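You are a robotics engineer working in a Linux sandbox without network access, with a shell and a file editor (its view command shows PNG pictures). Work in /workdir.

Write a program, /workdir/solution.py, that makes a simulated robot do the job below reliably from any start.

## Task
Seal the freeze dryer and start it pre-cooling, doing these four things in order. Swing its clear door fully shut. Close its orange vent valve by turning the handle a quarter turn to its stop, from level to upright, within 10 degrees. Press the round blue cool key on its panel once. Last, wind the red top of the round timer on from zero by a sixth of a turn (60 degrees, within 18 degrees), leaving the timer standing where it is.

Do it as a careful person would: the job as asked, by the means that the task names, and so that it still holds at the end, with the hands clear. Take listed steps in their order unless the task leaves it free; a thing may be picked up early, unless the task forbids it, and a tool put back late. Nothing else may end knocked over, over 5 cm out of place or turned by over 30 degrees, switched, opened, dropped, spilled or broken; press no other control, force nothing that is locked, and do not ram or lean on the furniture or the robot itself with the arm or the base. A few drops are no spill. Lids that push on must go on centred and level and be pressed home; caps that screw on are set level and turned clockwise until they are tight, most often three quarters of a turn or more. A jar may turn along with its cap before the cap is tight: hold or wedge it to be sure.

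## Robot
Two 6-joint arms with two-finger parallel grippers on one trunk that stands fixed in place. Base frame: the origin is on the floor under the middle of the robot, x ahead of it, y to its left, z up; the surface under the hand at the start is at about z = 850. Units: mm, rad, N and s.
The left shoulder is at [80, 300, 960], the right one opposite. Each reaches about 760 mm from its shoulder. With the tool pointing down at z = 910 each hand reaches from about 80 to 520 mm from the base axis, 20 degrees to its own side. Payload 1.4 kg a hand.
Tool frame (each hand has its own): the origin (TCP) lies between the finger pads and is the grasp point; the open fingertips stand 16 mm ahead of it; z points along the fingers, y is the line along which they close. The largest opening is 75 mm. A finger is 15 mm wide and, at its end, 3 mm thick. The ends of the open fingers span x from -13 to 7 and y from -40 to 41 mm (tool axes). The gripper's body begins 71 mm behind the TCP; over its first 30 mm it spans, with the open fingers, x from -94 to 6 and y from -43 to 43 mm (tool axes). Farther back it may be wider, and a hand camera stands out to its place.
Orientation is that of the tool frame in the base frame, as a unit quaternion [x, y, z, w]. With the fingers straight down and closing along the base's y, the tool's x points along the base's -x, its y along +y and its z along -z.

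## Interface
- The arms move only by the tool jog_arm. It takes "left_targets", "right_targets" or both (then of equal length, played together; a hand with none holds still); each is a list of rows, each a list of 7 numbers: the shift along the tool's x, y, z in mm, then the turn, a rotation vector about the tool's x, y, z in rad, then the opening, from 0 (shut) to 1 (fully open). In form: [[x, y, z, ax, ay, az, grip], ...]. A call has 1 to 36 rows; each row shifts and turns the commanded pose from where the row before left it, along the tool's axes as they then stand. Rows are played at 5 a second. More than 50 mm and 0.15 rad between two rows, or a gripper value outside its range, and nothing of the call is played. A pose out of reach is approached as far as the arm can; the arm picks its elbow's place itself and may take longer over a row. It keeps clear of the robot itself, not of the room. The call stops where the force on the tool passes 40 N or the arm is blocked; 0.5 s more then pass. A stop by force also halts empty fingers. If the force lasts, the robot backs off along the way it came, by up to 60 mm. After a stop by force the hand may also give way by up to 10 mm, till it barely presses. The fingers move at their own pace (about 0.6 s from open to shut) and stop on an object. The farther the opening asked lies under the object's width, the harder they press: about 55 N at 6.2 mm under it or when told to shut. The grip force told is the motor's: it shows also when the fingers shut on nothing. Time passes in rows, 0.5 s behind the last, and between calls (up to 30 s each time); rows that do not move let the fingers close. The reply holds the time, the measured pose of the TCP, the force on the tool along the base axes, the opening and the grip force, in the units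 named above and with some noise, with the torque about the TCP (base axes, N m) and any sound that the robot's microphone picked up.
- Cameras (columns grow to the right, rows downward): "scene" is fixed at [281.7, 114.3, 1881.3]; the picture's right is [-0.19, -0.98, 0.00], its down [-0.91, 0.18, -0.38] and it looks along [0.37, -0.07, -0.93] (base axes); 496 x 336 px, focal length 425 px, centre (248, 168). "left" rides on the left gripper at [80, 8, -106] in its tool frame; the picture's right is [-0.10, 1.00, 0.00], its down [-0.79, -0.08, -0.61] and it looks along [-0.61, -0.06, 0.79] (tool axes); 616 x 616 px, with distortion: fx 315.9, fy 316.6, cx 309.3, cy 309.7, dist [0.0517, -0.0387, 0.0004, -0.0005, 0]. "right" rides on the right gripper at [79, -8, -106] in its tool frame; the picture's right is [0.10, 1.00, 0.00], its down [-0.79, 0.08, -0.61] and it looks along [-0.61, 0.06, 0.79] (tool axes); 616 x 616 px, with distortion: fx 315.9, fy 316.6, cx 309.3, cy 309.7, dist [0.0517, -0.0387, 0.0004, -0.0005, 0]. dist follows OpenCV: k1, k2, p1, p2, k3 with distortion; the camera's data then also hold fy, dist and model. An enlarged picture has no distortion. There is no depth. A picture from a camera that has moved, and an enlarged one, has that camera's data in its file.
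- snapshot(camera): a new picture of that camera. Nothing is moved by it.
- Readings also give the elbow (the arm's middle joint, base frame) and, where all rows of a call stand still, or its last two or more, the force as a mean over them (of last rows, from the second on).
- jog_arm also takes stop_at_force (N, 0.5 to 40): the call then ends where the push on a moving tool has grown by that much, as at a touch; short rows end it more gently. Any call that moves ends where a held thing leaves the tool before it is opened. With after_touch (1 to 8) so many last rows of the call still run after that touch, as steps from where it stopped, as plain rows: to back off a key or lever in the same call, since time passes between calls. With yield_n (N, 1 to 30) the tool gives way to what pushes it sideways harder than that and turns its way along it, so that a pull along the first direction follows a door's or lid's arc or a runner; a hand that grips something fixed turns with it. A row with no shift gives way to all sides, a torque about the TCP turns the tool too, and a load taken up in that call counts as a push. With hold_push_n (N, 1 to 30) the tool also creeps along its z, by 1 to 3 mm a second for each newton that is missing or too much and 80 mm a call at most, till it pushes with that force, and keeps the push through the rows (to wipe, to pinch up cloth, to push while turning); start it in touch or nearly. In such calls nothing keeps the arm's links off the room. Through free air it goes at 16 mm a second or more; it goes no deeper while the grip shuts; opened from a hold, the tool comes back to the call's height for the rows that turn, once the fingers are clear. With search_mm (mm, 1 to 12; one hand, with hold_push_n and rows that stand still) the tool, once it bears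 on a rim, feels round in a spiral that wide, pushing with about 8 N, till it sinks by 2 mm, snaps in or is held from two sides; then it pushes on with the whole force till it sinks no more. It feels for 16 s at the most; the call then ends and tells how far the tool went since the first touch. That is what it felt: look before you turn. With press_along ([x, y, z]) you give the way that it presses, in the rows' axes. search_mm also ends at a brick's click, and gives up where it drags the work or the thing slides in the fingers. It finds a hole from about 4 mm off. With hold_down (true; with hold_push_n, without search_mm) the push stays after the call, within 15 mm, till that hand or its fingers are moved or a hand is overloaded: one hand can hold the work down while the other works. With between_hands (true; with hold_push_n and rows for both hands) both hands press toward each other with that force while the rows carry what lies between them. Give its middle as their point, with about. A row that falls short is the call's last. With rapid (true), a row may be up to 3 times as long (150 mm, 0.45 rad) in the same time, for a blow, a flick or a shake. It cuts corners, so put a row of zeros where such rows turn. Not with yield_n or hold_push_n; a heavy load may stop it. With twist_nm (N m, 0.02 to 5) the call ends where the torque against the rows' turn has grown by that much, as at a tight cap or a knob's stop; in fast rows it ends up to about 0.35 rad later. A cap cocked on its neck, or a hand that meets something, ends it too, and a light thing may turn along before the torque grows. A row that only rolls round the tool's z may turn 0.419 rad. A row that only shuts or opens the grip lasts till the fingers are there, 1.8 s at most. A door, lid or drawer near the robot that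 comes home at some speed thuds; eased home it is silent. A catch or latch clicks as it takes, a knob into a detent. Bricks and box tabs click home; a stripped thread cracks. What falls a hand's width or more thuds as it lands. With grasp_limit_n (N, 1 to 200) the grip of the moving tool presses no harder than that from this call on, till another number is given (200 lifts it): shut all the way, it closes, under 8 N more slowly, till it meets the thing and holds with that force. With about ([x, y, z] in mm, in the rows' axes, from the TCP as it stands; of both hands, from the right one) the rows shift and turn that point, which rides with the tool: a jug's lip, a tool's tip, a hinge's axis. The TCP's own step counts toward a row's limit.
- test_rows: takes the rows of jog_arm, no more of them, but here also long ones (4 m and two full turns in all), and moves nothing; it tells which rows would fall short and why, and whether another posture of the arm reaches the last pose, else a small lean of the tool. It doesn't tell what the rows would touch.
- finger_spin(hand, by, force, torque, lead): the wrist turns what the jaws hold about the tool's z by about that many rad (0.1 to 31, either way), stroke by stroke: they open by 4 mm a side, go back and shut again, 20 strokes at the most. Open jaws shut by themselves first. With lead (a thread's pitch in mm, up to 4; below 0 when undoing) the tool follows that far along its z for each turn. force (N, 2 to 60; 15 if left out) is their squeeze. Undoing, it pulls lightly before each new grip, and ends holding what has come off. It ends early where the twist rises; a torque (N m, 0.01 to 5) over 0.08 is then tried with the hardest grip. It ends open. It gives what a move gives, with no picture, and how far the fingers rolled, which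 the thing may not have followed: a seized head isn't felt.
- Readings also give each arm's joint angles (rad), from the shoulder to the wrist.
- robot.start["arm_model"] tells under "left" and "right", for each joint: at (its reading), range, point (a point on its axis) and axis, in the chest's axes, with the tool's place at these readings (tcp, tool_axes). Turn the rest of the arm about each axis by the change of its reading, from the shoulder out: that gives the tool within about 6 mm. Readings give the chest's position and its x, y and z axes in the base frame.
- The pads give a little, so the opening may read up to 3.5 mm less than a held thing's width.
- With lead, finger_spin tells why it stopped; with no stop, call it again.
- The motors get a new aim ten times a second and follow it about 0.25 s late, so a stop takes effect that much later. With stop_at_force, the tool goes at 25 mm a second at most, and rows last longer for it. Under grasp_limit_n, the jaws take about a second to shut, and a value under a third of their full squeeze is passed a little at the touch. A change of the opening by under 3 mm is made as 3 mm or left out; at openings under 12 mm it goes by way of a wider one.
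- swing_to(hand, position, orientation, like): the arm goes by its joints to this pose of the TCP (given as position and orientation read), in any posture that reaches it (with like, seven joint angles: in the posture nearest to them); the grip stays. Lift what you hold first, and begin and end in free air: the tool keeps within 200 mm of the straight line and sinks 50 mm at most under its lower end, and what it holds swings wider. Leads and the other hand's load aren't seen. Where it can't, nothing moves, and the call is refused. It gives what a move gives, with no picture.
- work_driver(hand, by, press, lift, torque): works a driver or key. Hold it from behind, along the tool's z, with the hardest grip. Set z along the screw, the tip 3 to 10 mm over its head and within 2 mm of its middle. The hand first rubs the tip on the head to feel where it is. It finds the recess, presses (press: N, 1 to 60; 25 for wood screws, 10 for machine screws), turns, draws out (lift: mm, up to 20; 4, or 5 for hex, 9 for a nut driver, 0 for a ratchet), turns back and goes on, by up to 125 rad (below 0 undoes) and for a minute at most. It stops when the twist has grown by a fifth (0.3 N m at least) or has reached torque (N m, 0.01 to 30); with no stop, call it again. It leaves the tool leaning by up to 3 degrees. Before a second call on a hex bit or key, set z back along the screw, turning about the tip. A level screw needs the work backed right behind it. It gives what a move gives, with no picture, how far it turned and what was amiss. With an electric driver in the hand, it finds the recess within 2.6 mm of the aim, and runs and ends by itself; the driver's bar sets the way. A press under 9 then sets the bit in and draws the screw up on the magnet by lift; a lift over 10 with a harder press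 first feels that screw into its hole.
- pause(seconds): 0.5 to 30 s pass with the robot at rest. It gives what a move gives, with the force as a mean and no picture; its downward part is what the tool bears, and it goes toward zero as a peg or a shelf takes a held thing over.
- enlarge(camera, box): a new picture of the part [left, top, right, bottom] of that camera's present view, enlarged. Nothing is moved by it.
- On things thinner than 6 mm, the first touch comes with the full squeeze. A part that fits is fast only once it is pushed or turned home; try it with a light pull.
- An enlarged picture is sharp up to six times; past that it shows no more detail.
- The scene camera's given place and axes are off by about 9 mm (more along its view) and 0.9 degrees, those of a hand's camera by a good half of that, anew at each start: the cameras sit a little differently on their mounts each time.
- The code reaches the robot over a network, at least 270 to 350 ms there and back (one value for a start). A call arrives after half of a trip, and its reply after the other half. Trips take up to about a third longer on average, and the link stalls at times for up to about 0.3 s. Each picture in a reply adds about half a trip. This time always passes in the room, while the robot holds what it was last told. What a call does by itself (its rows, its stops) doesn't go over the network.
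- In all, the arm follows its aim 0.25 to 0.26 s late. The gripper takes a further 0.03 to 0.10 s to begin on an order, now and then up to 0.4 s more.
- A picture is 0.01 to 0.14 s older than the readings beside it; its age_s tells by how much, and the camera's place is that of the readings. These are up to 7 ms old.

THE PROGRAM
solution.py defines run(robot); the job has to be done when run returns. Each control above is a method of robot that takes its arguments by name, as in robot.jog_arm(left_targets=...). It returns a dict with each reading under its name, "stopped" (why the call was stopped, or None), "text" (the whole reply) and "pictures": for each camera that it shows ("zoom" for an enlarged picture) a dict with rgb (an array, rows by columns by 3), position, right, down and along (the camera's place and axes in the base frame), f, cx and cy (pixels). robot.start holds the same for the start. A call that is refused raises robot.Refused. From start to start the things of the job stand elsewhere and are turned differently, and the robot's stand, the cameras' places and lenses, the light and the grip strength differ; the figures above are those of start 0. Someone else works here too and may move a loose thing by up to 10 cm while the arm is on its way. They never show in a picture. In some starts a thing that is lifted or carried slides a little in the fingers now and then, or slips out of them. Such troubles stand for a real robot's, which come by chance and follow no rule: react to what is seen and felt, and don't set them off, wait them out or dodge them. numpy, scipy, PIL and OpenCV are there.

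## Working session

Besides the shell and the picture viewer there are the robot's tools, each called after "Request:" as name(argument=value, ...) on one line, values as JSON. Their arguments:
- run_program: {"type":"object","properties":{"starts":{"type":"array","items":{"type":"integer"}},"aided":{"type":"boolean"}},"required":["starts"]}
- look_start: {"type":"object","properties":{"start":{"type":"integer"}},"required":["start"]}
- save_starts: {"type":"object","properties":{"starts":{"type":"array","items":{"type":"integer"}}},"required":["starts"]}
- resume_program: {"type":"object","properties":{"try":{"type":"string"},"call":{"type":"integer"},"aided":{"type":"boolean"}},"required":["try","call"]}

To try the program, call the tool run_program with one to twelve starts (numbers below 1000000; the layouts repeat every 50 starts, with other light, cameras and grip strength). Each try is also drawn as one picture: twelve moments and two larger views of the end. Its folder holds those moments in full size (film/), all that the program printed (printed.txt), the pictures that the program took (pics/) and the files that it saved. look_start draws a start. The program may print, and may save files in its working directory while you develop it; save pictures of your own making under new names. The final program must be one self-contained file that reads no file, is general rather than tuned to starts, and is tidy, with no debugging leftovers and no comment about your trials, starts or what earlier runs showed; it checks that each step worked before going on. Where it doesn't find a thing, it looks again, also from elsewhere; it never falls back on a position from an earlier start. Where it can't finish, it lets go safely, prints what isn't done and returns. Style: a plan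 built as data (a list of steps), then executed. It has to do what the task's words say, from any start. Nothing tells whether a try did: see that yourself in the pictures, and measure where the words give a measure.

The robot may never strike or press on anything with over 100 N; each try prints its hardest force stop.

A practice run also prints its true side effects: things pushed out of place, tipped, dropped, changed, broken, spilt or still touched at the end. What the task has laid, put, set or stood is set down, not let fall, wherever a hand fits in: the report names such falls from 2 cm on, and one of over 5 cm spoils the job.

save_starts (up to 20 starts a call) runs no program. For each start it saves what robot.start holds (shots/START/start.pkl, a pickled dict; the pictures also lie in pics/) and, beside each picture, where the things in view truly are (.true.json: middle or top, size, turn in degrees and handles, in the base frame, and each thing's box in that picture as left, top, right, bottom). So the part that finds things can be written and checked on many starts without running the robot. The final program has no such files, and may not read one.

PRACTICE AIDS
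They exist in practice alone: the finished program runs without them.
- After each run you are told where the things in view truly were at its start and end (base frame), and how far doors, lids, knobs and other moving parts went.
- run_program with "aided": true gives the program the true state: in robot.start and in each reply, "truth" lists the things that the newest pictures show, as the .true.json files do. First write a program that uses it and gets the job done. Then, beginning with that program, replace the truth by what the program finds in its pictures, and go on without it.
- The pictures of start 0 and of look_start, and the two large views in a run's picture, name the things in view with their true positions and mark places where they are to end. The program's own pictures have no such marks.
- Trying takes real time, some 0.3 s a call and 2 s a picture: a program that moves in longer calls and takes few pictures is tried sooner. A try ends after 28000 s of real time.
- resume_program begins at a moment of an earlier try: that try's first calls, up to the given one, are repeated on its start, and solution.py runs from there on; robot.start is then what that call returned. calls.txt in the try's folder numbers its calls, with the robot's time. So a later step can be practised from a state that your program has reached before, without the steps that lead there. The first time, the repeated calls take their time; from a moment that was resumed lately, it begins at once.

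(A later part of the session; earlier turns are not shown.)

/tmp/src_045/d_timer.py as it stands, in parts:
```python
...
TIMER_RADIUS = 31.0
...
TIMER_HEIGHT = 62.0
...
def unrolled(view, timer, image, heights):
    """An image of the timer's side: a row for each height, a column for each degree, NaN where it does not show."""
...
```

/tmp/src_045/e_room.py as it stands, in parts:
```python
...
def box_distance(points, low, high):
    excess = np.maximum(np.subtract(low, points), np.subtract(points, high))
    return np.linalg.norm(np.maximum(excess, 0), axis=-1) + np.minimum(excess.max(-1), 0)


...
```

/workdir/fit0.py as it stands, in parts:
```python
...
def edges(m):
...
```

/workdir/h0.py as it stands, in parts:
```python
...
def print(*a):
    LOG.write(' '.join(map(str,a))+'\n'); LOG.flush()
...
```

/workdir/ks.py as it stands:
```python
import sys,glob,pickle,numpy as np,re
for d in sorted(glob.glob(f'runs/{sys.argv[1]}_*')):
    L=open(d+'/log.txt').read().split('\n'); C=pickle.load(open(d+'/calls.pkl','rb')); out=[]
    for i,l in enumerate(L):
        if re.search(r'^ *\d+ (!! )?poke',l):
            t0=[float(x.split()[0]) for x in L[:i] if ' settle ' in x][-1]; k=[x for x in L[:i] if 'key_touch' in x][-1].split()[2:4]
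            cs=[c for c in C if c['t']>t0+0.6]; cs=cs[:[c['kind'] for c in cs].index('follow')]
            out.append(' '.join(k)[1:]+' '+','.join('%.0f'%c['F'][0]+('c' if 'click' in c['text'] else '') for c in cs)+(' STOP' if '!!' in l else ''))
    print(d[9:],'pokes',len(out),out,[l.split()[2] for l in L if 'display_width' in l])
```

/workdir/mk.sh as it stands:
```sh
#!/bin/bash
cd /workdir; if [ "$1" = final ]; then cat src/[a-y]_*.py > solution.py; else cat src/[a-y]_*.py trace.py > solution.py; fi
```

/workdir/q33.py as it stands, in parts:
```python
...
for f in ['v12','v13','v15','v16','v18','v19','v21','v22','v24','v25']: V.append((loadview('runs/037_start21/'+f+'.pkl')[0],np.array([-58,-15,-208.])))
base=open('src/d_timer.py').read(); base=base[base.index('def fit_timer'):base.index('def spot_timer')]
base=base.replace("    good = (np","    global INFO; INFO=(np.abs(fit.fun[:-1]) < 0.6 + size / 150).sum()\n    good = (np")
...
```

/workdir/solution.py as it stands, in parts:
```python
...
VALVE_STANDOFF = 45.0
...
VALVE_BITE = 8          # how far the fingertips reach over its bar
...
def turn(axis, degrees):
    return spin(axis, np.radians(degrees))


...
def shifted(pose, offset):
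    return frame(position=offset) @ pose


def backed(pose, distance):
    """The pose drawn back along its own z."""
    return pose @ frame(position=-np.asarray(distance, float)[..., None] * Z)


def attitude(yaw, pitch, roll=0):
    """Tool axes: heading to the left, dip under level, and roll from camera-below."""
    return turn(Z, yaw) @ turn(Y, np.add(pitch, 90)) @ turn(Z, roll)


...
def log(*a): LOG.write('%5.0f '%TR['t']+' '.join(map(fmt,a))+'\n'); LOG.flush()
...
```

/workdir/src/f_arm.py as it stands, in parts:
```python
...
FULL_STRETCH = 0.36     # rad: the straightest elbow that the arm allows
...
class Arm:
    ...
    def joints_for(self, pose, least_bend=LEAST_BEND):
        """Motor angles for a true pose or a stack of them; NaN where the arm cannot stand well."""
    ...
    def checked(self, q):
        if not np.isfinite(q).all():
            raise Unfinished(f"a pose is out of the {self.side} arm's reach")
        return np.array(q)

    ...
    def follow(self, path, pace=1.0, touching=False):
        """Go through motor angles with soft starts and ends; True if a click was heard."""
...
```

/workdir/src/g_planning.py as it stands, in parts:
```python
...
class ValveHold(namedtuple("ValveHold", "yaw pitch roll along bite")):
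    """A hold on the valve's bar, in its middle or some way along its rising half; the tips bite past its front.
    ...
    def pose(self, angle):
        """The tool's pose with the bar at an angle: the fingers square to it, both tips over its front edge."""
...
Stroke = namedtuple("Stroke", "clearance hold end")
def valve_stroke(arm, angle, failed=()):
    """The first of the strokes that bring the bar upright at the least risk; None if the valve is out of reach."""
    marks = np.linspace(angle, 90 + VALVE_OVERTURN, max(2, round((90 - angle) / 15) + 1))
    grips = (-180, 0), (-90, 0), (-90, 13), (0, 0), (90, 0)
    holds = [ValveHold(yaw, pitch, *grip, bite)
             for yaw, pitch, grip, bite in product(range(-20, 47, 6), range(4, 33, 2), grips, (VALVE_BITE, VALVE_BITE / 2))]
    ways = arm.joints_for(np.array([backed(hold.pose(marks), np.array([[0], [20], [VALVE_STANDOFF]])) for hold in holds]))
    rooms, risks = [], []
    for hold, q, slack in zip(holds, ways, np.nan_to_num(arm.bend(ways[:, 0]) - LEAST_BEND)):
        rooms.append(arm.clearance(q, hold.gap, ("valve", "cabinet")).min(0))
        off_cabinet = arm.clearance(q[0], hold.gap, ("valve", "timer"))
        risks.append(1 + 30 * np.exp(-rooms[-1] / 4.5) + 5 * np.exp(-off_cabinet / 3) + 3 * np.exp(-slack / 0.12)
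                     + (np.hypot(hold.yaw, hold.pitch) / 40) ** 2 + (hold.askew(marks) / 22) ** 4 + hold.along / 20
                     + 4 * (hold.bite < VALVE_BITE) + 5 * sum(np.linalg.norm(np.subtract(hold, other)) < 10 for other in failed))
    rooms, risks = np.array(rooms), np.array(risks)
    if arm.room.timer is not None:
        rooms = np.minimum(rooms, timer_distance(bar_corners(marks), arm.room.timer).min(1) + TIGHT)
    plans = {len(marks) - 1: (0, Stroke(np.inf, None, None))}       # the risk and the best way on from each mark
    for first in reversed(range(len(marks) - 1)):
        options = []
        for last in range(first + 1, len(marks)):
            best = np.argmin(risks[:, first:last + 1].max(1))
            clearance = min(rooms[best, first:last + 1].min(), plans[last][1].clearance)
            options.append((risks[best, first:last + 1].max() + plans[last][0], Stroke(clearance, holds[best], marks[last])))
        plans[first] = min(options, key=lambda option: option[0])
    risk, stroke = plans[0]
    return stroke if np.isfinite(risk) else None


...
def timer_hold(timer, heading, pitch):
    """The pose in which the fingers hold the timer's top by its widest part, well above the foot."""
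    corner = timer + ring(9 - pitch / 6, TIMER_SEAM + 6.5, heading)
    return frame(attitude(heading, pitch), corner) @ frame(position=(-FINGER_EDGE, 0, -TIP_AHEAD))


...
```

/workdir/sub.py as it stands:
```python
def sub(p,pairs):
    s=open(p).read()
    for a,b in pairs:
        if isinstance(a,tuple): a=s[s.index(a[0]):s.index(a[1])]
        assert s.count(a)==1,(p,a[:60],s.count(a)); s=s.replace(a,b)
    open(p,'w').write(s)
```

Request:
run_program(starts=[152,153,154,156])

```text
start 152: the program ran to its end; ended at 269 s after 95 calls; force stops 0; side effects: none; picture: runs/048_start152/film.png
truly, at the start (base frame, mm): freeze dryer door middle [650.0, 129.0, 1030.0], turned to 40.0 degrees (shut 0.0, open 115.0); vent valve middle [724.0, -150.0, 928.0], turned to 90.0 degrees (shut 0.0, open 90.0); cool key middle [746.0, -82.0, 1062.0], slid to -0.0 (shut 0.0, open 2.0); dial middle [576.0, -217.0, 898.0], turned to 0.0 degrees (shut 0.0, open 355.0); kitchen timer middle [576.0, -217.0, 867.0], turned -29.0 degrees; freeze dryer power switch middle [743.0, -70.0, 920.0], turned to -11.0 degrees (shut 11.0, open -11.0); vacuum key middle [746.0, -144.0, 1062.0], slid to -0.0 (shut 0.0, open 2.0)
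truly, at the end (base frame, mm): freeze dryer door middle [736.0, 98.0, 1030.0], turned to 0.0 degrees (shut 0.0, open 115.0); vent valve middle [724.0, -150.0, 928.0], turned to -0.0 degrees (shut 0.0, open 90.0); cool key middle [746.0, -82.0, 1062.0], slid to -0.0 (shut 0.0, open 2.0); dial middle [575.0, -216.0, 898.0], turned to 62.5 degrees (shut 0.0, open 355.0); kitchen timer middle [575.0, -216.0, 867.0], turned -30.0 degrees; vacuum key middle [746.0, -144.0, 1062.0], slid to -0.0 (shut 0.0, open 2.0)
truly, parts that move: freeze dryer door turns from 0 (shut) to 115 (open) degrees: 40 at the start, 0 to 40 on the way, 0 at the end; vent valve turns from 0 (shut) to 90 (open) degrees: 90 at the start, -0 to 90 on the way, -0 at the end; cool key slides from 0 (shut) to 2 (open) mm: -0 at the start, -0 to 1.5 on the way, -0 at the end; dial turns from 0 (shut) to 355 (open) degrees: 0 at the start, 0 to 64.8 on the way, 62.5 at the end; freeze dryer power switch turns from 11 (shut) to -11 (open) degrees: -11 at the start, -11 to -11 on the way, -11 at the end; vacuum key slides from 0 (shut) to 2 (open) mm: -0 at the start, -0 to -0 on the way, -0 at the end; spray bottle trigger turns from 0 (shut) to 20 (open) degrees: -0 at the start, -0 to -0 on the way, -0 at the end
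wind the timer: the timer was moved
All done; the timer is wound by 60 degrees.

start 153: the program ran to its end; ended at 271 s after 98 calls; force stops 0; side effects: none; picture: runs/048_start153/film.png
truly, at the start (base frame, mm): freeze dryer door middle [650.0, 179.0, 1030.0], turned to 40.0 degrees (shut 0.0, open 115.0); vent valve middle [724.0, -100.0, 928.0], turned to 90.0 degrees (shut 0.0, open 90.0); cool key middle [746.0, -32.0, 1062.0], slid to -0.0 (shut 0.0, open 2.0); dial middle [561.0, -30.0, 898.0], turned to 0.0 degrees (shut 0.0, open 355.0); kitchen timer middle [561.0, -30.0, 867.0], turned -89.0 degrees; vacuum key middle [746.0, -94.0, 1062.0], slid to -0.0 (shut 0.0, open 2.0); freeze dryer power switch middle [743.0, -20.0, 920.0], turned to -11.0 degrees (shut 11.0, open -11.0)
truly, at the end (base frame, mm): freeze dryer door middle [736.0, 148.0, 1030.0], turned to 0.0 degrees (shut 0.0, open 115.0); vent valve middle [724.0, -100.0, 928.0], turned to -0.0 degrees (shut 0.0, open 90.0); cool key middle [746.0, -32.0, 1062.0], slid to -0.0 (shut 0.0, open 2.0); dial middle [560.0, -28.0, 898.0], turned to 59.4 degrees (shut 0.0, open 355.0); kitchen timer middle [560.0, -28.0, 867.0], turned -93.0 degrees; vacuum key middle [746.0, -94.0, 1062.0], slid to -0.0 (shut 0.0, open 2.0)
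truly, parts that move: freeze dryer door turns from 0 (shut) to 115 (open) degrees: 40 at the start, 0 to 40 on the way, 0 at the end; vent valve turns from 0 (shut) to 90 (open) degrees: 90 at the start, -0 to 90 on the way, -0 at the end; cool key slides from 0 (shut) to 2 (open) mm: -0 at the start, -0 to 1.5 on the way, -0 at the end; dial turns from 0 (shut) to 355 (open) degrees: 0 at the start, 0 to 61.5 on the way, 59.4 at the end; vacuum key slides from 0 (shut) to 2 (open) mm: -0 at the start, -0 to -0 on the way, -0 at the end; freeze dryer power switch turns from 11 (shut) to -11 (open) degrees: -11 at the start, -11 to -11 on the way, -11 at the end
wind the timer: the timer was moved
All done; the timer is wound by 60 degrees.

start 154: the program ran to its end; ended at 273 s after 95 calls; force stops 0; side effects: none; picture: runs/048_start154/film.png
truly, at the start (base frame, mm): freeze dryer door middle [650.0, 179.0, 1030.0], turned to 40.0 degrees (shut 0.0, open 115.0); vent valve middle [724.0, -100.0, 928.0], turned to 90.0 degrees (shut 0.0, open 90.0); cool key middle [746.0, -32.0, 1062.0], slid to -0.0 (shut 0.0, open 2.0); dial middle [373.0, -140.0, 898.0], turned to 0.0 degrees (shut 0.0, open 355.0); kitchen timer middle [373.0, -140.0, 867.0], turned -33.0 degrees; vacuum key middle [746.0, -94.0, 1062.0], slid to -0.0 (shut 0.0, open 2.0); freeze dryer power switch middle [743.0, -20.0, 920.0], turned to -11.0 degrees (shut 11.0, open -11.0)
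truly, at the end (base frame, mm): freeze dryer door middle [736.0, 148.0, 1030.0], turned to 0.0 degrees (shut 0.0, open 115.0); vent valve middle [724.0, -100.0, 928.0], turned to -0.0 degrees (shut 0.0, open 90.0); cool key middle [746.0, -32.0, 1062.0], slid to -0.0 (shut 0.0, open 2.0); dial middle [372.0, -139.0, 898.0], turned to 62.3 degrees (shut 0.0, open 355.0); kitchen timer middle [372.0, -139.0, 867.0], turned -34.0 degrees; vacuum key middle [746.0, -94.0, 1062.0], slid to -0.0 (shut 0.0, open 2.0)
truly, parts that move: freeze dryer door turns from 0 (shut) to 115 (open) degrees: 40 at the start, 0 to 40 on the way, 0 at the end; vent valve turns from 0 (shut) to 90 (open) degrees: 90 at the start, -0 to 90 on the way, -0 at the end; cool key slides from 0 (shut) to 2 (open) mm: -0 at the start, -0 to 1.5 on the way, -0 at the end; dial turns from 0 (shut) to 355 (open) degrees: 0 at the start, 0 to 64.1 on the way, 62.3 at the end; vacuum key slides from 0 (shut) to 2 (open) mm: -0 at the start, -0 to -0 on the way, -0 at the end; freeze dryer power switch turns from 11 (shut) to -11 (open) degrees: -11 at the start, -11 to -11 on the way, -11 at the end
wind the timer: the timer was moved
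All done; the timer is wound by 60 degrees.

start 156: the program ran to its end; ended at 275 s after 96 calls; force stops 0; side effects: none; picture: runs/048_start156/film.png
truly, at the start (base frame, mm): freeze dryer door middle [650.0, 179.0, 1030.0], turned to 40.0 degrees (shut 0.0, open 115.0); vent valve middle [724.0, -100.0, 928.0], turned to 90.0 degrees (shut 0.0, open 90.0); cool key middle [746.0, -32.0, 1062.0], slid to -0.0 (shut 0.0, open 2.0); dial middle [357.0, -129.0, 898.0], turned to 0.0 degrees (shut 0.0, open 355.0); kitchen timer middle [357.0, -129.0, 867.0], turned -60.0 degrees; vacuum key middle [746.0, -94.0, 1062.0], slid to -0.0 (shut 0.0, open 2.0); freeze dryer power switch middle [743.0, -20.0, 920.0], turned to -11.0 degrees (shut 11.0, open -11.0)
truly, at the end (base frame, mm): freeze dryer door middle [736.0, 148.0, 1030.0], turned to 0.0 degrees (shut 0.0, open 115.0); vent valve middle [724.0, -100.0, 928.0], turned to -0.0 degrees (shut 0.0, open 90.0); cool key middle [746.0, -32.0, 1062.0], slid to -0.0 (shut 0.0, open 2.0); dial middle [356.0, -129.0, 898.0], turned to 63.3 degrees (shut 0.0, open 355.0); kitchen timer middle [356.0, -129.0, 867.0], turned -60.0 degrees; vacuum key middle [746.0, -94.0, 1062.0], slid to -0.0 (shut 0.0, open 2.0)
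truly, parts that move: freeze dryer door turns from 0 (shut) to 115 (open) degrees: 40 at the start, 0 to 40 on the way, 0 at the end; vent valve turns from 0 (shut) to 90 (open) degrees: 90 at the start, -0 to 90 on the way, -0 at the end; cool key slides from 0 (shut) to 2 (open) mm: -0 at the start, -0 to 1.5 on the way, -0 at the end; dial turns from 0 (shut) to 355 (open) degrees: 0 at the start, 0 to 65 on the way, 63.3 at the end; vacuum key slides from 0 (shut) to 2 (open) mm: -0 at the start, -0 to -0 on the way, -0 at the end; freeze dryer power switch turns from 11 (shut) to -11 (open) degrees: -11 at the start, -11 to -11 on the way, -11 at the end
wind the timer: the timer was moved
All done; the timer is wound by 60 degrees.
```

```bash
cd /workdir && ./mk.sh final && python - <<'EOF'
import ast,re,collections
s=open('solution.py').read(); t=ast.parse(s)
names=collections.Counter(re.findall(r'[A-Za-z_][A-Za-z_0-9]*',s))
defs=set()
for n in ast.walk(t):
    if isinstance(n,(ast.FunctionDef,ast.ClassDef)): defs.add(n.name)
    if isinstance(n,ast.Name) and isinstance(n.ctx,ast.Store): defs.add(n.id)
    if isinstance(n,ast.Attribute) and isinstance(n.ctx,ast.Store): defs.add(n.attr)
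    if isinstance(n,ast.arg): defs.add(n.arg)
print('once:',[d for d in defs if names[d]==1])
# unused locals
for f in ast.walk(t):
    if isinstance(f,ast.FunctionDef):
        st={n.id for n in ast.walk(f) if isinstance(n,ast.Name) and isinstance(n.ctx,ast.Store)}|{a.arg for a in f.args.args}
        ld={n.id for n in ast.walk(f) if isinstance(n,ast.Name) and isinstance(n.ctx,ast.Load)}
        u=st-ld-{'_','self'}
        if u: print(f.name,u)
print([(i+1,len(l)) for i,l in enumerate(s.split('\n')) if len(l)>120])
EOF
ls runs | sed 's/_start/ /' | awk '{a[$1]=a[$1]" "$2} END{for(k in a) print k, a[k]}' | sort | tail -14
```

```text
once: ['run']
[(378, 126), (384, 123), (445, 122), (469, 124), (625, 126), (670, 124), (792, 123), (902, 124), (1046, 125), (1067, 124), (1068, 122), (1075, 129), (1085, 125), (1102, 123), (1113, 125), (1162, 122), (1236, 123), (1479, 121)]
034  11
035  1 11 13 14 15 2 3 9
036  10 11 12 16 17 18 19 4 5 6 7 8
037  0 20 21 22 23 24 25 26 27 28 29
039  28
040  0 20 28
041  0 12 20
042  0 1 11 12 13 17 2 20 28 3
043  11 12 13 17 20 28
044  61 62 63 67 70 78
045  21 54 55 62 63 65 67 70 71 78
046  121 128 30 31 32 33 34 35 36 37 38 39
047  100 113 115 121 128 171
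048  152 153 154 156
```

```bash
cd /workdir && cp -r src /tmp/src_047 && python - <<'EOF'
s=open('solution.py').read().split('\n')
for i,l in enumerate(s):
    if len(l)>120: print(i+1,l)
EOF
cat sub.py
```

```text
378     """Points on the face's edges that show from a place, their normals toward the lighter side, and which are fine detail."""
384             edges.extend((point, normal, fine) for point in np.linspace(a, b, int(np.linalg.norm(b - a) / step) + 2)[1:-1])
445     """Camera poses, turned about as the guess is, that lay the cool key on a blue spot and the valve on an orange one."""
469     return max((fit for fit in fits if fit and fit.hits >= 70 and fit.share >= 0.5), key=lambda fit: fit.hits, default=None)
625     return unrolled(view, timer, light - cv2.medianBlur(light, 5) / 2 - cv2.blur(light, (9, 9)) / 2, np.arange(37, 45.6, 0.7))
670     return np.maximum(box_distance(np.stack([across, height], -1), (-TIMER_RADIUS, 0), (TIMER_RADIUS, TIMER_HEIGHT)), bevel)
792         """The elbow's bend as far as it is of use: the true elbow may be straighter than its motor, or cease to follow."""
902         """Go through motor angles, one set a row, by aims that keep ahead of the joints' friction; returns the last aim."""
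1046         return np.degrees(np.abs(np.arcsin(turn(X, self.roll + np.asarray(angle)) @ Y @ attitude(self.yaw, self.pitch) @ Z)))
1067              for yaw, pitch, grip, bite in product(range(-20, 47, 6), range(4, 33, 2), grips, (VALVE_BITE, VALVE_BITE / 2))]
1068     ways = arm.joints_for(np.array([backed(hold.pose(marks), np.array([[0], [20], [VALVE_STANDOFF]])) for hold in holds]))
1075                      + 4 * (hold.bite < VALVE_BITE) + 5 * sum(np.linalg.norm(np.subtract(hold, other)) < 10 for other in failed))
1085             options.append((risks[best, first:last + 1].max() + plans[last][0], Stroke(clearance, holds[best], marks[last])))
1102     """The squarest way to touch the cool key with reach to spare: by the shut tips or, for more reach, by one open tip."""
1113         merits = (3 * np.minimum(reach, 9) + 1.3 * reach - 8 * np.abs(np.log(stiffness / 3.5)) - np.hypot(yaw, pitch + 9) / 5
1162     """As much of the held timer's way to a goal as keeps the hand clear of the room, and the timer of the valve's bar."""
1236         for position, yaw, pitch in (((-170, -110, -20), 15, 25), ((-200, -110, 25), 22, 20), ((-150, -140, -10), 30, 15)):
1479         q = arm.checked(arm.joints_for(shifted(timer_hold(timer, heading - sweep * shares, pitch), drift), FULL_STRETCH))
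def sub(p,pairs):
    s=open(p).read()
    for a,b in pairs:
        if isinstance(a,tuple): a=s[s.index(a[0]):s.index(a[1])]
        assert s.count(a)==1,(p,a[:60],s.count(a)); s=s.replace(a,b)
    open(p,'w').write(s)
```

```bash
cd /workdir && python - <<'EOF'
from sub import sub
sub('src/d_dryer.py',[
('''    """Points on the face's edges that show from a place, their normals toward the lighter side, and which are fine detail."""''',
 '''    """Points on the face's edges that show from a place, their normals toward the light side, and which are fine."""'''),
('''            edges.extend((point, normal, fine) for point in np.linspace(a, b, int(np.linalg.norm(b - a) / step) + 2)[1:-1])''',
 '''            count = int(np.linalg.norm(b - a) / step) + 2
            edges.extend((point, normal, fine) for point in np.linspace(a, b, count)[1:-1])'''),
('''    """Camera poses, turned about as the guess is, that lay the cool key on a blue spot and the valve on an orange one."""''',
 '''    """Camera poses, turned much as the guess is, that lay the key on a blue spot and the valve on an orange one."""'''),
('''    return max((fit for fit in fits if fit and fit.hits >= 70 and fit.share >= 0.5), key=lambda fit: fit.hits, default=None)''',
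 '''    good = [fit for fit in fits if fit and fit.hits >= 70 and fit.share >= 0.5]
    return max(good, key=lambda fit: fit.hits, default=None)'''),
])
sub('src/d_timer.py',[
('''    return unrolled(view, timer, light - cv2.medianBlur(light, 5) / 2 - cv2.blur(light, (9, 9)) / 2, np.arange(37, 45.6, 0.7))''',
 '''    shading = (cv2.medianBlur(light, 5) + cv2.blur(light, (9, 9))) / 2
    return unrolled(view, timer, light - shading, np.arange(37, 45.6, 0.7))'''),
])
sub('src/e_room.py',[
('''    return np.maximum(box_distance(np.stack([across, height], -1), (-TIMER_RADIUS, 0), (TIMER_RADIUS, TIMER_HEIGHT)), bevel)''',
 '''    cylinder = box_distance(np.stack([across, height], -1), (-TIMER_RADIUS, 0), (TIMER_RADIUS, TIMER_HEIGHT))
    return np.maximum(cylinder, bevel)'''),
])
sub('src/f_arm.py',[
('''        """The elbow's bend as far as it is of use: the true elbow may be straighter than its motor, or cease to follow."""''',
 '''        """The elbow's useful bend: the true elbow may be straighter than its motor, or cease to follow it."""'''),
('''        """Go through motor angles, one set a row, by aims that keep ahead of the joints' friction; returns the last aim."""''',
 '''        """Go through motor angles, one set a row, by aims that lead the joints' friction; returns the last aim."""'''),
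])
sub('src/g_planning.py',[
('''        return np.degrees(np.abs(np.arcsin(turn(X, self.roll + np.asarray(angle)) @ Y @ attitude(self.yaw, self.pitch) @ Z)))''',
 '''        closing = turn(X, self.roll + np.asarray(angle)) @ Y
        return np.degrees(np.abs(np.arcsin(closing @ attitude(self.yaw, self.pitch) @ Z)))'''),
('''    holds = [ValveHold(yaw, pitch, *grip, bite)
             for yaw, pitch, grip, bite in product(range(-20, 47, 6), range(4, 33, 2), grips, (VALVE_BITE, VALVE_BITE / 2))]
    ways = arm.joints_for(np.array([backed(hold.pose(marks), np.array([[0], [20], [VALVE_STANDOFF]])) for hold in holds]))
''','''    choices = product(range(-20, 47, 6), range(4, 33, 2), grips, (VALVE_BITE, VALVE_BITE / 2))
    holds = [ValveHold(yaw, pitch, *grip, bite) for yaw, pitch, grip, bite in choices]
    approach = np.array([[0], [20], [VALVE_STANDOFF]])
    ways = arm.joints_for(np.array([backed(hold.pose(marks), approach) for hold in holds]))
'''),
('''        risks.append(1 + 30''','''        failures = sum(np.linalg.norm(np.subtract(hold, other)) < 10 for other in failed)
        risks.append(1 + 30'''),
('''5 * sum(np.linalg.norm(np.subtract(hold, other)) < 10 for other in failed))''','''5 * failures)'''),
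('''            clearance = min(rooms[best, first:last + 1].min(), plans[last][1].clearance)
            options.append((risks[best, first:last + 1].max() + plans[last][0], Stroke(clearance, holds[best], marks[last])))''',
 '''            risk = risks[best, first:last + 1].max() + plans[last][0]
            clearance = min(rooms[best, first:last + 1].min(), plans[last][1].clearance)
            options.append((risk, Stroke(clearance, holds[best], marks[last])))'''),
('''    """The squarest way to touch the cool key with reach to spare: by the shut tips or, for more reach, by one open tip."""''',
 '''    """The squarest touch of the cool key with reach to spare: by the shut tips or, for more reach, one open tip."""'''),
('''        merits = (3 * np.minimum(reach, 9) + 1.3 * reach - 8 * np.abs(np.log(stiffness / 3.5)) - np.hypot(yaw, pitch + 9) / 5
                  - aside - 4 * (gap > 0) - 2 * (roll != 0) + 3 * (arm.side == "right") - behind_handle / 6)''',
 '''        merits = (3 * np.minimum(reach, 9) + 1.3 * reach - 8 * np.abs(np.log(stiffness / 3.5))
                  - np.hypot(yaw, pitch + 9) / 5 - aside - behind_handle / 6
                  - 4 * (gap > 0) - 2 * (roll != 0) + 3 * (arm.side == "right"))'''),
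('''    """As much of the held timer's way to a goal as keeps the hand clear of the room, and the timer of the valve's bar."""''',
 '''    """As much of the held timer's way to a goal as keeps the hand clear of the room, and the timer of the valve."""'''),
])
sub('src/h_job.py',[
('''        for position, yaw, pitch in (((-170, -110, -20), 15, 25), ((-200, -110, 25), 22, 20), ((-150, -140, -10), 30, 15)):
''','''        for *position, yaw, pitch in ((-170, -110, -20, 15, 25), (-200, -110, 25, 22, 20), (-150, -140, -10, 30, 15)):
'''),
('''        q = arm.checked(arm.joints_for(shifted(timer_hold(timer, heading - sweep * shares, pitch), drift), FULL_STRETCH))
''','''        poses = shifted(timer_hold(timer, heading - sweep * shares, pitch), drift)
        q = arm.checked(arm.joints_for(poses, FULL_STRETCH))
'''),
])
EOF
./mk.sh final; awk 'length>120{print FILENAME": "FNR" "length}' solution.py; ./mk.sh; python -c "import ast;ast.parse(open('solution.py').read())"
```

```text
(no output)
```

Request:
run_program(starts=[201,205,207,208,209,210,211,212,214,216])

```text
start 201: the program ran to its end; ended at 287 s after 96 calls; force stops 0; side effects: none; picture: runs/049_start201/film.png
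truly, at the start (base frame, mm): freeze dryer door middle [650.0, 179.0, 1030.0], turned to 40.0 degrees (shut 0.0, open 115.0); vent valve middle [724.0, -100.0, 928.0], turned to 90.0 degrees (shut 0.0, open 90.0); cool key middle [746.0, -32.0, 1062.0], slid to -0.0 (shut 0.0, open 2.0); dial middle [576.0, 27.0, 898.0], turned to 0.0 degrees (shut 0.0, open 355.0); kitchen timer middle [576.0, 27.0, 867.0], turned 172.0 degrees; vacuum key middle [746.0, -94.0, 1062.0], slid to -0.0 (shut 0.0, open 2.0); freeze dryer power switch middle [743.0, -20.0, 920.0], turned to -11.0 degrees (shut 11.0, open -11.0)
truly, at the end (base frame, mm): freeze dryer door middle [736.0, 148.0, 1030.0], turned to 0.0 degrees (shut 0.0, open 115.0); vent valve middle [724.0, -100.0, 928.0], turned to -0.0 degrees (shut 0.0, open 90.0); cool key middle [746.0, -32.0, 1062.0], slid to -0.0 (shut 0.0, open 2.0); dial middle [581.0, 27.0, 898.0], turned to 53.9 degrees (shut 0.0, open 355.0); kitchen timer middle [581.0, 27.0, 867.0], turned 164.0 degrees; vacuum key middle [746.0, -94.0, 1062.0], slid to -0.0 (shut 0.0, open 2.0)
truly, parts that move: freeze dryer door turns from 0 (shut) to 115 (open) degrees: 40 at the start, 0 to 40 on the way, 0 at the end; vent valve turns from 0 (shut) to 90 (open) degrees: 90 at the start, -0 to 90 on the way, -0 at the end; cool key slides from 0 (shut) to 2 (open) mm: -0 at the start, -0 to 1.5 on the way, -0 at the end; dial turns from 0 (shut) to 355 (open) degrees: 0 at the start, 0 to 56.2 on the way, 53.9 at the end; vacuum key slides from 0 (shut) to 2 (open) mm: -0 at the start, -0 to -0 on the way, -0 at the end; freeze dryer power switch turns from 11 (shut) to -11 (open) degrees: -11 at the start, -11 to -11 on the way, -11 at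 the end
All done; the timer is wound by 60 degrees.

start 205: the program ran to its end; ended at 274 s after 90 calls; force stops 0; side effects: none; picture: runs/049_start205/film.png
truly, at the start (base frame, mm): freeze dryer door middle [650.0, 279.0, 1030.0], turned to 40.0 degrees (shut 0.0, open 115.0); vent valve middle [724.0, 0.0, 928.0], turned to 90.0 degrees (shut 0.0, open 90.0); cool key middle [746.0, 68.0, 1062.0], slid to -0.0 (shut 0.0, open 2.0); dial middle [360.0, -122.0, 898.0], turned to 0.0 degrees (shut 0.0, open 355.0); kitchen timer middle [360.0, -122.0, 867.0], turned 60.0 degrees; freeze dryer power switch middle [743.0, 80.0, 920.0], turned to -11.0 degrees (shut 11.0, open -11.0)
truly, at the end (base frame, mm): freeze dryer door middle [736.0, 248.0, 1030.0], turned to 0.0 degrees (shut 0.0, open 115.0); vent valve middle [724.0, 0.0, 928.0], turned to -0.0 degrees (shut 0.0, open 90.0); cool key middle [746.0, 68.0, 1062.0], slid to -0.0 (shut 0.0, open 2.0); dial middle [359.0, -121.0, 898.0], turned to 63.4 degrees (shut 0.0, open 355.0); kitchen timer middle [359.0, -121.0, 867.0], turned 60.0 degrees
truly, parts that move: freeze dryer door turns from 0 (shut) to 115 (open) degrees: 40 at the start, 0 to 40 on the way, 0 at the end; vent valve turns from 0 (shut) to 90 (open) degrees: 90 at the start, -0 to 90 on the way, -0 at the end; cool key slides from 0 (shut) to 2 (open) mm: -0 at the start, -0 to 1.5 on the way, -0 at the end; dial turns from 0 (shut) to 355 (open) degrees: 0 at the start, 0 to 65 on the way, 63.4 at the end; freeze dryer power switch turns from 11 (shut) to -11 (open) degrees: -11 at the start, -11 to -11 on the way, -11 at the end; vacuum key slides from 0 (shut) to 2 (open) mm: -0 at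 the start, -0 to -0 on the way, -0 at the end; spray bottle trigger turns from 0 (shut) to 20 (open) degrees: -0 at the start, -0 to -0 on the way, -0 at the end
All done; the timer is wound by 61 degrees.

start 207: the program ran to its end; ended at 295 s after 106 calls; force stops 0; side effects: none; picture: runs/049_start207/film.png
truly, at the start (base frame, mm): freeze dryer door middle [650.0, 179.0, 1030.0], turned to 40.0 degrees (shut 0.0, open 115.0); vent valve middle [724.0, -100.0, 928.0], turned to 90.0 degrees (shut 0.0, open 90.0); cool key middle [746.0, -32.0, 1062.0], slid to -0.0 (shut 0.0, open 2.0); dial middle [551.0, -157.0, 898.0], turned to 0.0 degrees (shut 0.0, open 355.0); kitchen timer middle [551.0, -157.0, 867.0], turned 162.0 degrees; vacuum key middle [746.0, -94.0, 1062.0], slid to -0.0 (shut 0.0, open 2.0); freeze dryer power switch middle [743.0, -20.0, 920.0], turned to -11.0 degrees (shut 11.0, open -11.0)
truly, at the end (base frame, mm): freeze dryer door middle [736.0, 148.0, 1030.0], turned to 0.0 degrees (shut 0.0, open 115.0); vent valve middle [724.0, -100.0, 928.0], turned to -0.0 degrees (shut 0.0, open 90.0); cool key middle [746.0, -32.0, 1062.0], slid to -0.0 (shut 0.0, open 2.0); dial middle [549.0, -156.0, 898.0], turned to 62.0 degrees (shut 0.0, open 355.0); kitchen timer middle [549.0, -156.0, 867.0], turned 161.0 degrees; vacuum key middle [746.0, -94.0, 1062.0], slid to -0.0 (shut 0.0, open 2.0)
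truly, parts that move: freeze dryer door turns from 0 (shut) to 115 (open) degrees: 40 at the start, 0 to 40 on the way, 0 at the end; vent valve turns from 0 (shut) to 90 (open) degrees: 90 at the start, -0 to 90 on the way, -0 at the end; cool key slides from 0 (shut) to 2 (open) mm: -0 at the start, -0 to 1.5 on the way, -0 at the end; dial turns from 0 (shut) to 355 (open) degrees: 0 at the start, 0 to 63.9 on the way, 62 at the end; vacuum key slides from 0 (shut) to 2 (open) mm: -0 at the start, -0 to -0 on the way, -0 at the end; freeze dryer power switch turns from 11 (shut) to -11 (open) degrees: -11 at the start, -11 to -11 on the way, -11 at the end
All done; the timer is wound by 59 degrees.

start 208: the program ran to its end; ended at 266 s after 93 calls; force stops 0; side effects: none; picture: runs/049_start208/film.png
truly, at the start (base frame, mm): freeze dryer door middle [650.0, 179.0, 1030.0], turned to 40.0 degrees (shut 0.0, open 115.0); vent valve middle [724.0, -100.0, 928.0], turned to 90.0 degrees (shut 0.0, open 90.0); cool key middle [746.0, -32.0, 1062.0], slid to -0.0 (shut 0.0, open 2.0); dial middle [423.0, -34.0, 898.0], turned to 0.0 degrees (shut 0.0, open 355.0); kitchen timer middle [423.0, -34.0, 867.0], turned 7.0 degrees; vacuum key middle [746.0, -94.0, 1062.0], slid to -0.0 (shut 0.0, open 2.0); freeze dryer power switch middle [743.0, -20.0, 920.0], turned to -11.0 degrees (shut 11.0, open -11.0)
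truly, at the end (base frame, mm): freeze dryer door middle [736.0, 148.0, 1030.0], turned to 0.0 degrees (shut 0.0, open 115.0); vent valve middle [724.0, -100.0, 928.0], turned to -0.0 degrees (shut 0.0, open 90.0); cool key middle [746.0, -32.0, 1062.0], slid to -0.0 (shut 0.0, open 2.0); dial middle [421.0, -33.0, 898.0], turned to 63.2 degrees (shut 0.0, open 355.0); kitchen timer middle [421.0, -33.0, 867.0], turned 6.0 degrees; vacuum key middle [746.0, -94.0, 1062.0], slid to -0.0 (shut 0.0, open 2.0)
truly, parts that move: freeze dryer door turns from 0 (shut) to 115 (open) degrees: 40 at the start, 0 to 40 on the way, 0 at the end; vent valve turns from 0 (shut) to 90 (open) degrees: 90 at the start, -0 to 90 on the way, -0 at the end; cool key slides from 0 (shut) to 2 (open) mm: -0 at the start, -0 to 1.5 on the way, -0 at the end; dial turns from 0 (shut) to 355 (open) degrees: 0 at the start, 0 to 64.9 on the way, 63.2 at the end; vacuum key slides from 0 (shut) to 2 (open) mm: -0 at the start, -0 to -0 on the way, -0 at the end; freeze dryer power switch turns from 11 (shut) to -11 (open) degrees: -11 at the start, -11 to -11 on the way, -11 at the end
All done; the timer is wound by 61 degrees.

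start 209: the program ran to its end; ended at 256 s after 88 calls; force stops 0; side effects: none; picture: runs/049_start209/film.png
truly, at the start (base frame, mm): freeze dryer door middle [650.0, 229.0, 1030.0], turned to 40.0 degrees (shut 0.0, open 115.0); vent valve middle [724.0, -50.0, 928.0], turned to 90.0 degrees (shut 0.0, open 90.0); cool key middle [746.0, 18.0, 1062.0], slid to -0.0 (shut 0.0, open 2.0); dial middle [402.0, -146.0, 898.0], turned to 0.0 degrees (shut 0.0, open 355.0); kitchen timer middle [402.0, -146.0, 867.0], turned -98.0 degrees; left cupboard door middle [379.0, 314.0, 460.0], turned to 0.0 degrees (shut 0.0, open 108.0); freeze dryer power switch middle [743.0, 30.0, 920.0], turned to -11.0 degrees (shut 11.0, open -11.0)
truly, at the end (base frame, mm): freeze dryer door middle [736.0, 198.0, 1030.0], turned to 0.0 degrees (shut 0.0, open 115.0); vent valve middle [724.0, -50.0, 928.0], turned to -0.0 degrees (shut 0.0, open 90.0); cool key middle [746.0, 18.0, 1062.0], slid to -0.0 (shut 0.0, open 2.0); dial middle [401.0, -145.0, 898.0], turned to 62.6 degrees (shut 0.0, open 355.0); kitchen timer middle [401.0, -145.0, 867.0], turned -98.0 degrees
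truly, parts that move: freeze dryer door turns from 0 (shut) to 115 (open) degrees: 40 at the start, 0 to 40 on the way, 0 at the end; vent valve turns from 0 (shut) to 90 (open) degrees: 90 at the start, -0 to 90 on the way, -0 at the end; cool key slides from 0 (shut) to 2 (open) mm: -0 at the start, -0 to 1.5 on the way, -0 at the end; dial turns from 0 (shut) to 355 (open) degrees: 0 at the start, 0 to 64.4 on the way, 62.6 at the end; left cupboard door turns from 0 (shut) to 108 (open) degrees: 0 at the start, 0 to 0 on the way, 0 at the end; freeze dryer power switch turns from 11 (shut) to -11 (open) degrees: -11 at the start, -11 to -11 on the way, -11 at the end; vacuum key slides from 0 (shut) to 2 (open) mm: -0 at the start, -0 to -0 on the way, -0 at the end
All done; the timer is wound by 60 degrees.

start 210: the program ran to its end; ended at 307 s after 110 calls; force stops 0; side effects: none; picture: runs/049_start210/film.png
truly, at the start (base frame, mm): freeze dryer door middle [650.0, 179.0, 1030.0], turned to 40.0 degrees (shut 0.0, open 115.0); vent valve middle [724.0, -100.0, 928.0], turned to 90.0 degrees (shut 0.0, open 90.0); cool key middle [746.0, -32.0, 1062.0], slid to -0.0 (shut 0.0, open 2.0); dial middle [600.0, -126.0, 898.0], turned to 0.0 degrees (shut 0.0, open 355.0); kitchen timer middle [600.0, -126.0, 867.0], turned -136.0 degrees; vacuum key middle [746.0, -94.0, 1062.0], slid to -0.0 (shut 0.0, open 2.0); freeze dryer power switch middle [743.0, -20.0, 920.0], turned to -11.0 degrees (shut 11.0, open -11.0)
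truly, at the end (base frame, mm): freeze dryer door middle [736.0, 148.0, 1030.0], turned to 0.0 degrees (shut 0.0, open 115.0); vent valve middle [724.0, -100.0, 928.0], turned to -0.0 degrees (shut 0.0, open 90.0); cool key middle [746.0, -32.0, 1062.0], slid to -0.0 (shut 0.0, open 2.0); dial middle [598.0, -123.0, 898.0], turned to 63.7 degrees (shut 0.0, open 355.0); kitchen timer middle [598.0, -123.0, 867.0], turned -137.0 degrees; vacuum key middle [746.0, -94.0, 1062.0], slid to -0.0 (shut 0.0, open 2.0)
truly, parts that move: freeze dryer door turns from 0 (shut) to 115 (open) degrees: 40 at the start, 0 to 40 on the way, 0 at the end; vent valve turns from 0 (shut) to 90 (open) degrees: 90 at the start, -0 to 90 on the way, -0 at the end; cool key slides from 0 (shut) to 2 (open) mm: -0 at the start, -0 to 1.5 on the way, -0 at the end; dial turns from 0 (shut) to 355 (open) degrees: 0 at the start, 0 to 65.5 on the way, 63.7 at the end; vacuum key slides from 0 (shut) to 2 (open) mm: -0 at the start, -0 to -0 on the way, -0 at the end; freeze dryer power switch turns from 11 (shut) to -11 (open) degrees: -11 at the start, -11 to -11 on the way, -11 at the end; spray bottle trigger turns from 0 (shut) to 20 (open) degrees: -0 at the start, -0 to -0 on the way, -0 at the end
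All done; the timer is wound by 62 degrees.

start 211: the program ran to its end; ended at 358 s after 123 calls; force stops 0; side effects: none; picture: runs/049_start211/film.png
truly, at the start (base frame, mm): freeze dryer door middle [700.0, 179.0, 1030.0], turned to 40.0 degrees (shut 0.0, open 115.0); vent valve middle [775.0, -100.0, 928.0], turned to 90.0 degrees (shut 0.0, open 90.0); cool key middle [796.0, -32.0, 1062.0], slid to -0.0 (shut 0.0, open 2.0); dial middle [691.0, 11.0, 898.0], turned to 0.0 degrees (shut 0.0, open 355.0); kitchen timer middle [691.0, 11.0, 867.0], turned 131.0 degrees; left cupboard door middle [429.0, 264.0, 460.0], turned to 0.0 degrees (shut 0.0, open 108.0); right cupboard door middle [429.0, -164.0, 460.0], turned to 0.0 degrees (shut 0.0, open 108.0)
truly, at the end (base frame, mm): freeze dryer door middle [786.0, 148.0, 1030.0], turned to -0.0 degrees (shut 0.0, open 115.0); vent valve middle [775.0, -100.0, 928.0], turned to -0.0 degrees (shut 0.0, open 90.0); cool key middle [796.0, -32.0, 1062.0], slid to -0.0 (shut 0.0, open 2.0); dial middle [694.0, 14.0, 898.0], turned to 65.6 degrees (shut 0.0, open 355.0)
truly, parts that move: freeze dryer door turns from 0 (shut) to 115 (open) degrees: 40 at the start, 0 to 40 on the way, -0 at the end; vent valve turns from 0 (shut) to 90 (open) degrees: 90 at the start, -0 to 90 on the way, -0 at the end; cool key slides from 0 (shut) to 2 (open) mm: -0 at the start, -0 to 1.5 on the way, -0 at the end; dial turns from 0 (shut) to 355 (open) degrees: 0 at the start, 0 to 68 on the way, 65.6 at the end; left cupboard door turns from 0 (shut) to 108 (open) degrees: 0 at the start, 0 to 0 on the way, 0 at the end; right cupboard door turns from 0 (shut) to 108 (open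) degrees: 0 at the start, 0 to 0 on the way, 0 at the end; vacuum key slides from 0 (shut) to 2 (open) mm: -0 at the start, -0 to -0 on the way, -0 at the end; freeze dryer power switch turns from 11 (shut) to -11 (open) degrees: -11 at the start, -11 to -11 on the way, -11 at the end
All done; the timer is wound by 63 degrees.

start 212: the program ran to its end; ended at 259 s after 86 calls; force stops 0; side effects: none; picture: runs/049_start212/film.png
truly, at the start (base frame, mm): freeze dryer door middle [700.0, 179.0, 1030.0], turned to 40.0 degrees (shut 0.0, open 115.0); vent valve middle [775.0, -100.0, 928.0], turned to 90.0 degrees (shut 0.0, open 90.0); cool key middle [796.0, -32.0, 1062.0], slid to -0.0 (shut 0.0, open 2.0); dial middle [542.0, -46.0, 898.0], turned to 0.0 degrees (shut 0.0, open 355.0); kitchen timer middle [542.0, -46.0, 867.0], turned 58.0 degrees; left cupboard door middle [429.0, 264.0, 460.0], turned to 0.0 degrees (shut 0.0, open 108.0); right cupboard door middle [429.0, -164.0, 460.0], turned to 0.0 degrees (shut 0.0, open 108.0)
truly, at the end (base frame, mm): freeze dryer door middle [786.0, 148.0, 1030.0], turned to 0.0 degrees (shut 0.0, open 115.0); vent valve middle [775.0, -100.0, 928.0], turned to -0.0 degrees (shut 0.0, open 90.0); cool key middle [796.0, -32.0, 1062.0], slid to -0.0 (shut 0.0, open 2.0); dial middle [542.0, -45.0, 898.0], turned to 62.8 degrees (shut 0.0, open 355.0); kitchen timer middle [542.0, -45.0, 867.0], turned 57.0 degrees
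truly, parts that move: freeze dryer door turns from 0 (shut) to 115 (open) degrees: 40 at the start, 0 to 40 on the way, 0 at the end; vent valve turns from 0 (shut) to 90 (open) degrees: 90 at the start, -0 to 90 on the way, -0 at the end; cool key slides from 0 (shut) to 2 (open) mm: -0 at the start, -0 to 1.5 on the way, -0 at the end; dial turns from 0 (shut) to 355 (open) degrees: 0 at the start, 0 to 65 on the way, 62.8 at the end; left cupboard door turns from 0 (shut) to 108 (open) degrees: 0 at the start, 0 to 0 on the way, 0 at the end; right cupboard door turns from 0 (shut) to 108 (open) degrees: 0 at the start, 0 to 0 on the way, 0 at the end; vacuum key slides from 0 (shut) to 2 (open) mm: -0 at the start, -0 to -0 on the way, -0 at the end; freeze dryer power switch turns from 11 (shut) to -11 (open) degrees: -11 at the start, -11 to -11 on the way, -11 at the end
All done; the timer is wound by 60 degrees.

start 214: the program ran to its end; ended at 261 s after 93 calls; force stops 0; side effects: none; picture: runs/049_start214/film.png
truly, at the start (base frame, mm): freeze dryer door middle [650.0, 179.0, 1030.0], turned to 40.0 degrees (shut 0.0, open 115.0); vent valve middle [724.0, -100.0, 928.0], turned to 90.0 degrees (shut 0.0, open 90.0); cool key middle [746.0, -32.0, 1062.0], slid to -0.0 (shut 0.0, open 2.0); dial middle [509.0, -3.0, 898.0], turned to 0.0 degrees (shut 0.0, open 355.0); kitchen timer middle [509.0, -3.0, 867.0], turned 102.0 degrees; vacuum key middle [746.0, -94.0, 1062.0], slid to -0.0 (shut 0.0, open 2.0); freeze dryer power switch middle [743.0, -20.0, 920.0], turned to -11.0 degrees (shut 11.0, open -11.0)
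truly, at the end (base frame, mm): freeze dryer door middle [736.0, 148.0, 1030.0], turned to 0.0 degrees (shut 0.0, open 115.0); vent valve middle [724.0, -100.0, 928.0], turned to -0.0 degrees (shut 0.0, open 90.0); cool key middle [746.0, -32.0, 1062.0], slid to -0.0 (shut 0.0, open 2.0); dial middle [508.0, -2.0, 898.0], turned to 62.6 degrees (shut 0.0, open 355.0); kitchen timer middle [508.0, -2.0, 867.0], turned 102.0 degrees; vacuum key middle [746.0, -94.0, 1062.0], slid to -0.0 (shut 0.0, open 2.0)
truly, parts that move: freeze dryer door turns from 0 (shut) to 115 (open) degrees: 40 at the start, 0 to 40 on the way, 0 at the end; vent valve turns from 0 (shut) to 90 (open) degrees: 90 at the start, -0 to 90 on the way, -0 at the end; cool key slides from 0 (shut) to 2 (open) mm: -0 at the start, -0 to 1.5 on the way, -0 at the end; dial turns from 0 (shut) to 355 (open) degrees: 0 at the start, 0 to 64.7 on the way, 62.6 at the end; vacuum key slides from 0 (shut) to 2 (open) mm: -0 at the start, -0 to -0 on the way, -0 at the end; freeze dryer power switch turns from 11 (shut) to -11 (open) degrees: -11 at the start, -11 to -11 on the way, -11 at the end
All done; the timer is wound by 60 degrees.

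start 216: the program ran to its end; ended at 245 s after 85 calls; force stops 0; side effects: none; picture: runs/049_start216/film.png
truly, at the start (base frame, mm): freeze dryer door middle [650.0, 129.0, 1030.0], turned to 40.0 degrees (shut 0.0, open 115.0); vent valve middle [724.0, -150.0, 928.0], turned to 90.0 degrees (shut 0.0, open 90.0); cool key middle [746.0, -82.0, 1062.0], slid to -0.0 (shut 0.0, open 2.0); dial middle [417.0, -362.0, 898.0], turned to 0.0 degrees (shut 0.0, open 355.0); kitchen timer middle [417.0, -362.0, 867.0], turned 139.0 degrees; left cupboard door middle [379.0, 214.0, 460.0], turned to 0.0 degrees (shut 0.0, open 108.0); right cupboard door middle [379.0, -214.0, 460.0], turned to 0.0 degrees (shut 0.0, open 108.0)
truly, at the end (base frame, mm): freeze dryer door middle [736.0, 98.0, 1030.0], turned to 0.0 degrees (shut 0.0, open 115.0); vent valve middle [724.0, -150.0, 928.0], turned to -0.0 degrees (shut 0.0, open 90.0); cool key middle [746.0, -82.0, 1062.0], slid to -0.0 (shut 0.0, open 2.0); dial middle [417.0, -361.0, 898.0], turned to 62.5 degrees (shut 0.0, open 355.0); vacuum key middle [746.0, -144.0, 1062.0], slid to -0.0 (shut 0.0, open 2.0)
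truly, parts that move: freeze dryer door turns from 0 (shut) to 115 (open) degrees: 40 at the start, 0 to 40 on the way, 0 at the end; vent valve turns from 0 (shut) to 90 (open) degrees: 90 at the start, -0 to 90 on the way, -0 at the end; cool key slides from 0 (shut) to 2 (open) mm: -0 at the start, -0 to 1.5 on the way, -0 at the end; dial turns from 0 (shut) to 355 (open) degrees: 0 at the start, 0 to 64.4 on the way, 62.5 at the end; left cupboard door turns from 0 (shut) to 108 (open) degrees: 0 at the start, 0 to 0 on the way, 0 at the end; right cupboard door turns from 0 (shut) to 108 (open) degrees: 0 at the start, 0 to 0 on the way, 0 at the end; vacuum key slides from 0 (shut) to 2 (open) mm: -0 at the start, -0 to -0 on the way, -0 at the end; freeze dryer power switch turns from 11 (shut) to -11 (open) degrees: -11 at the start, -11 to -11 on the way, -11 at the end
All done; the timer is wound by 60 degrees.
```

```bash
cd /workdir && python ks.py 049; python ks.py 048
```

```text
start201 pokes 1 ['right 0 -25c,7'] ['0.80']
start205 pokes 1 ['left 0 -19c,6'] ['0.82']
start207 pokes 1 ['right 0 -21c,9'] ['0.86']
start208 pokes 1 ['right 0 -26c,6'] ['0.81']
start209 pokes 1 ['right 0 -20c,8'] ['0.82']
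start210 pokes 1 ['right 0 -23c,7'] ['0.90']
start211 pokes 1 ['right 75.0 -22c,12'] ['0.86']
start212 pokes 1 ['right 0 -24c,14'] ['0.88']
start214 pokes 1 ['right 0 -20c,7'] ['0.81']
start216 pokes 1 ['right 0 -25c,1'] ['0.84']
start152 pokes 1 ['right 0 -20c,7'] ['0.80']
start153 pokes 1 ['right 0 -20c,6'] ['0.90']
start154 pokes 1 ['right 0 -22c,7'] ['0.88']
start156 pokes 1 ['right 0 -28c,9'] ['0.83']
```

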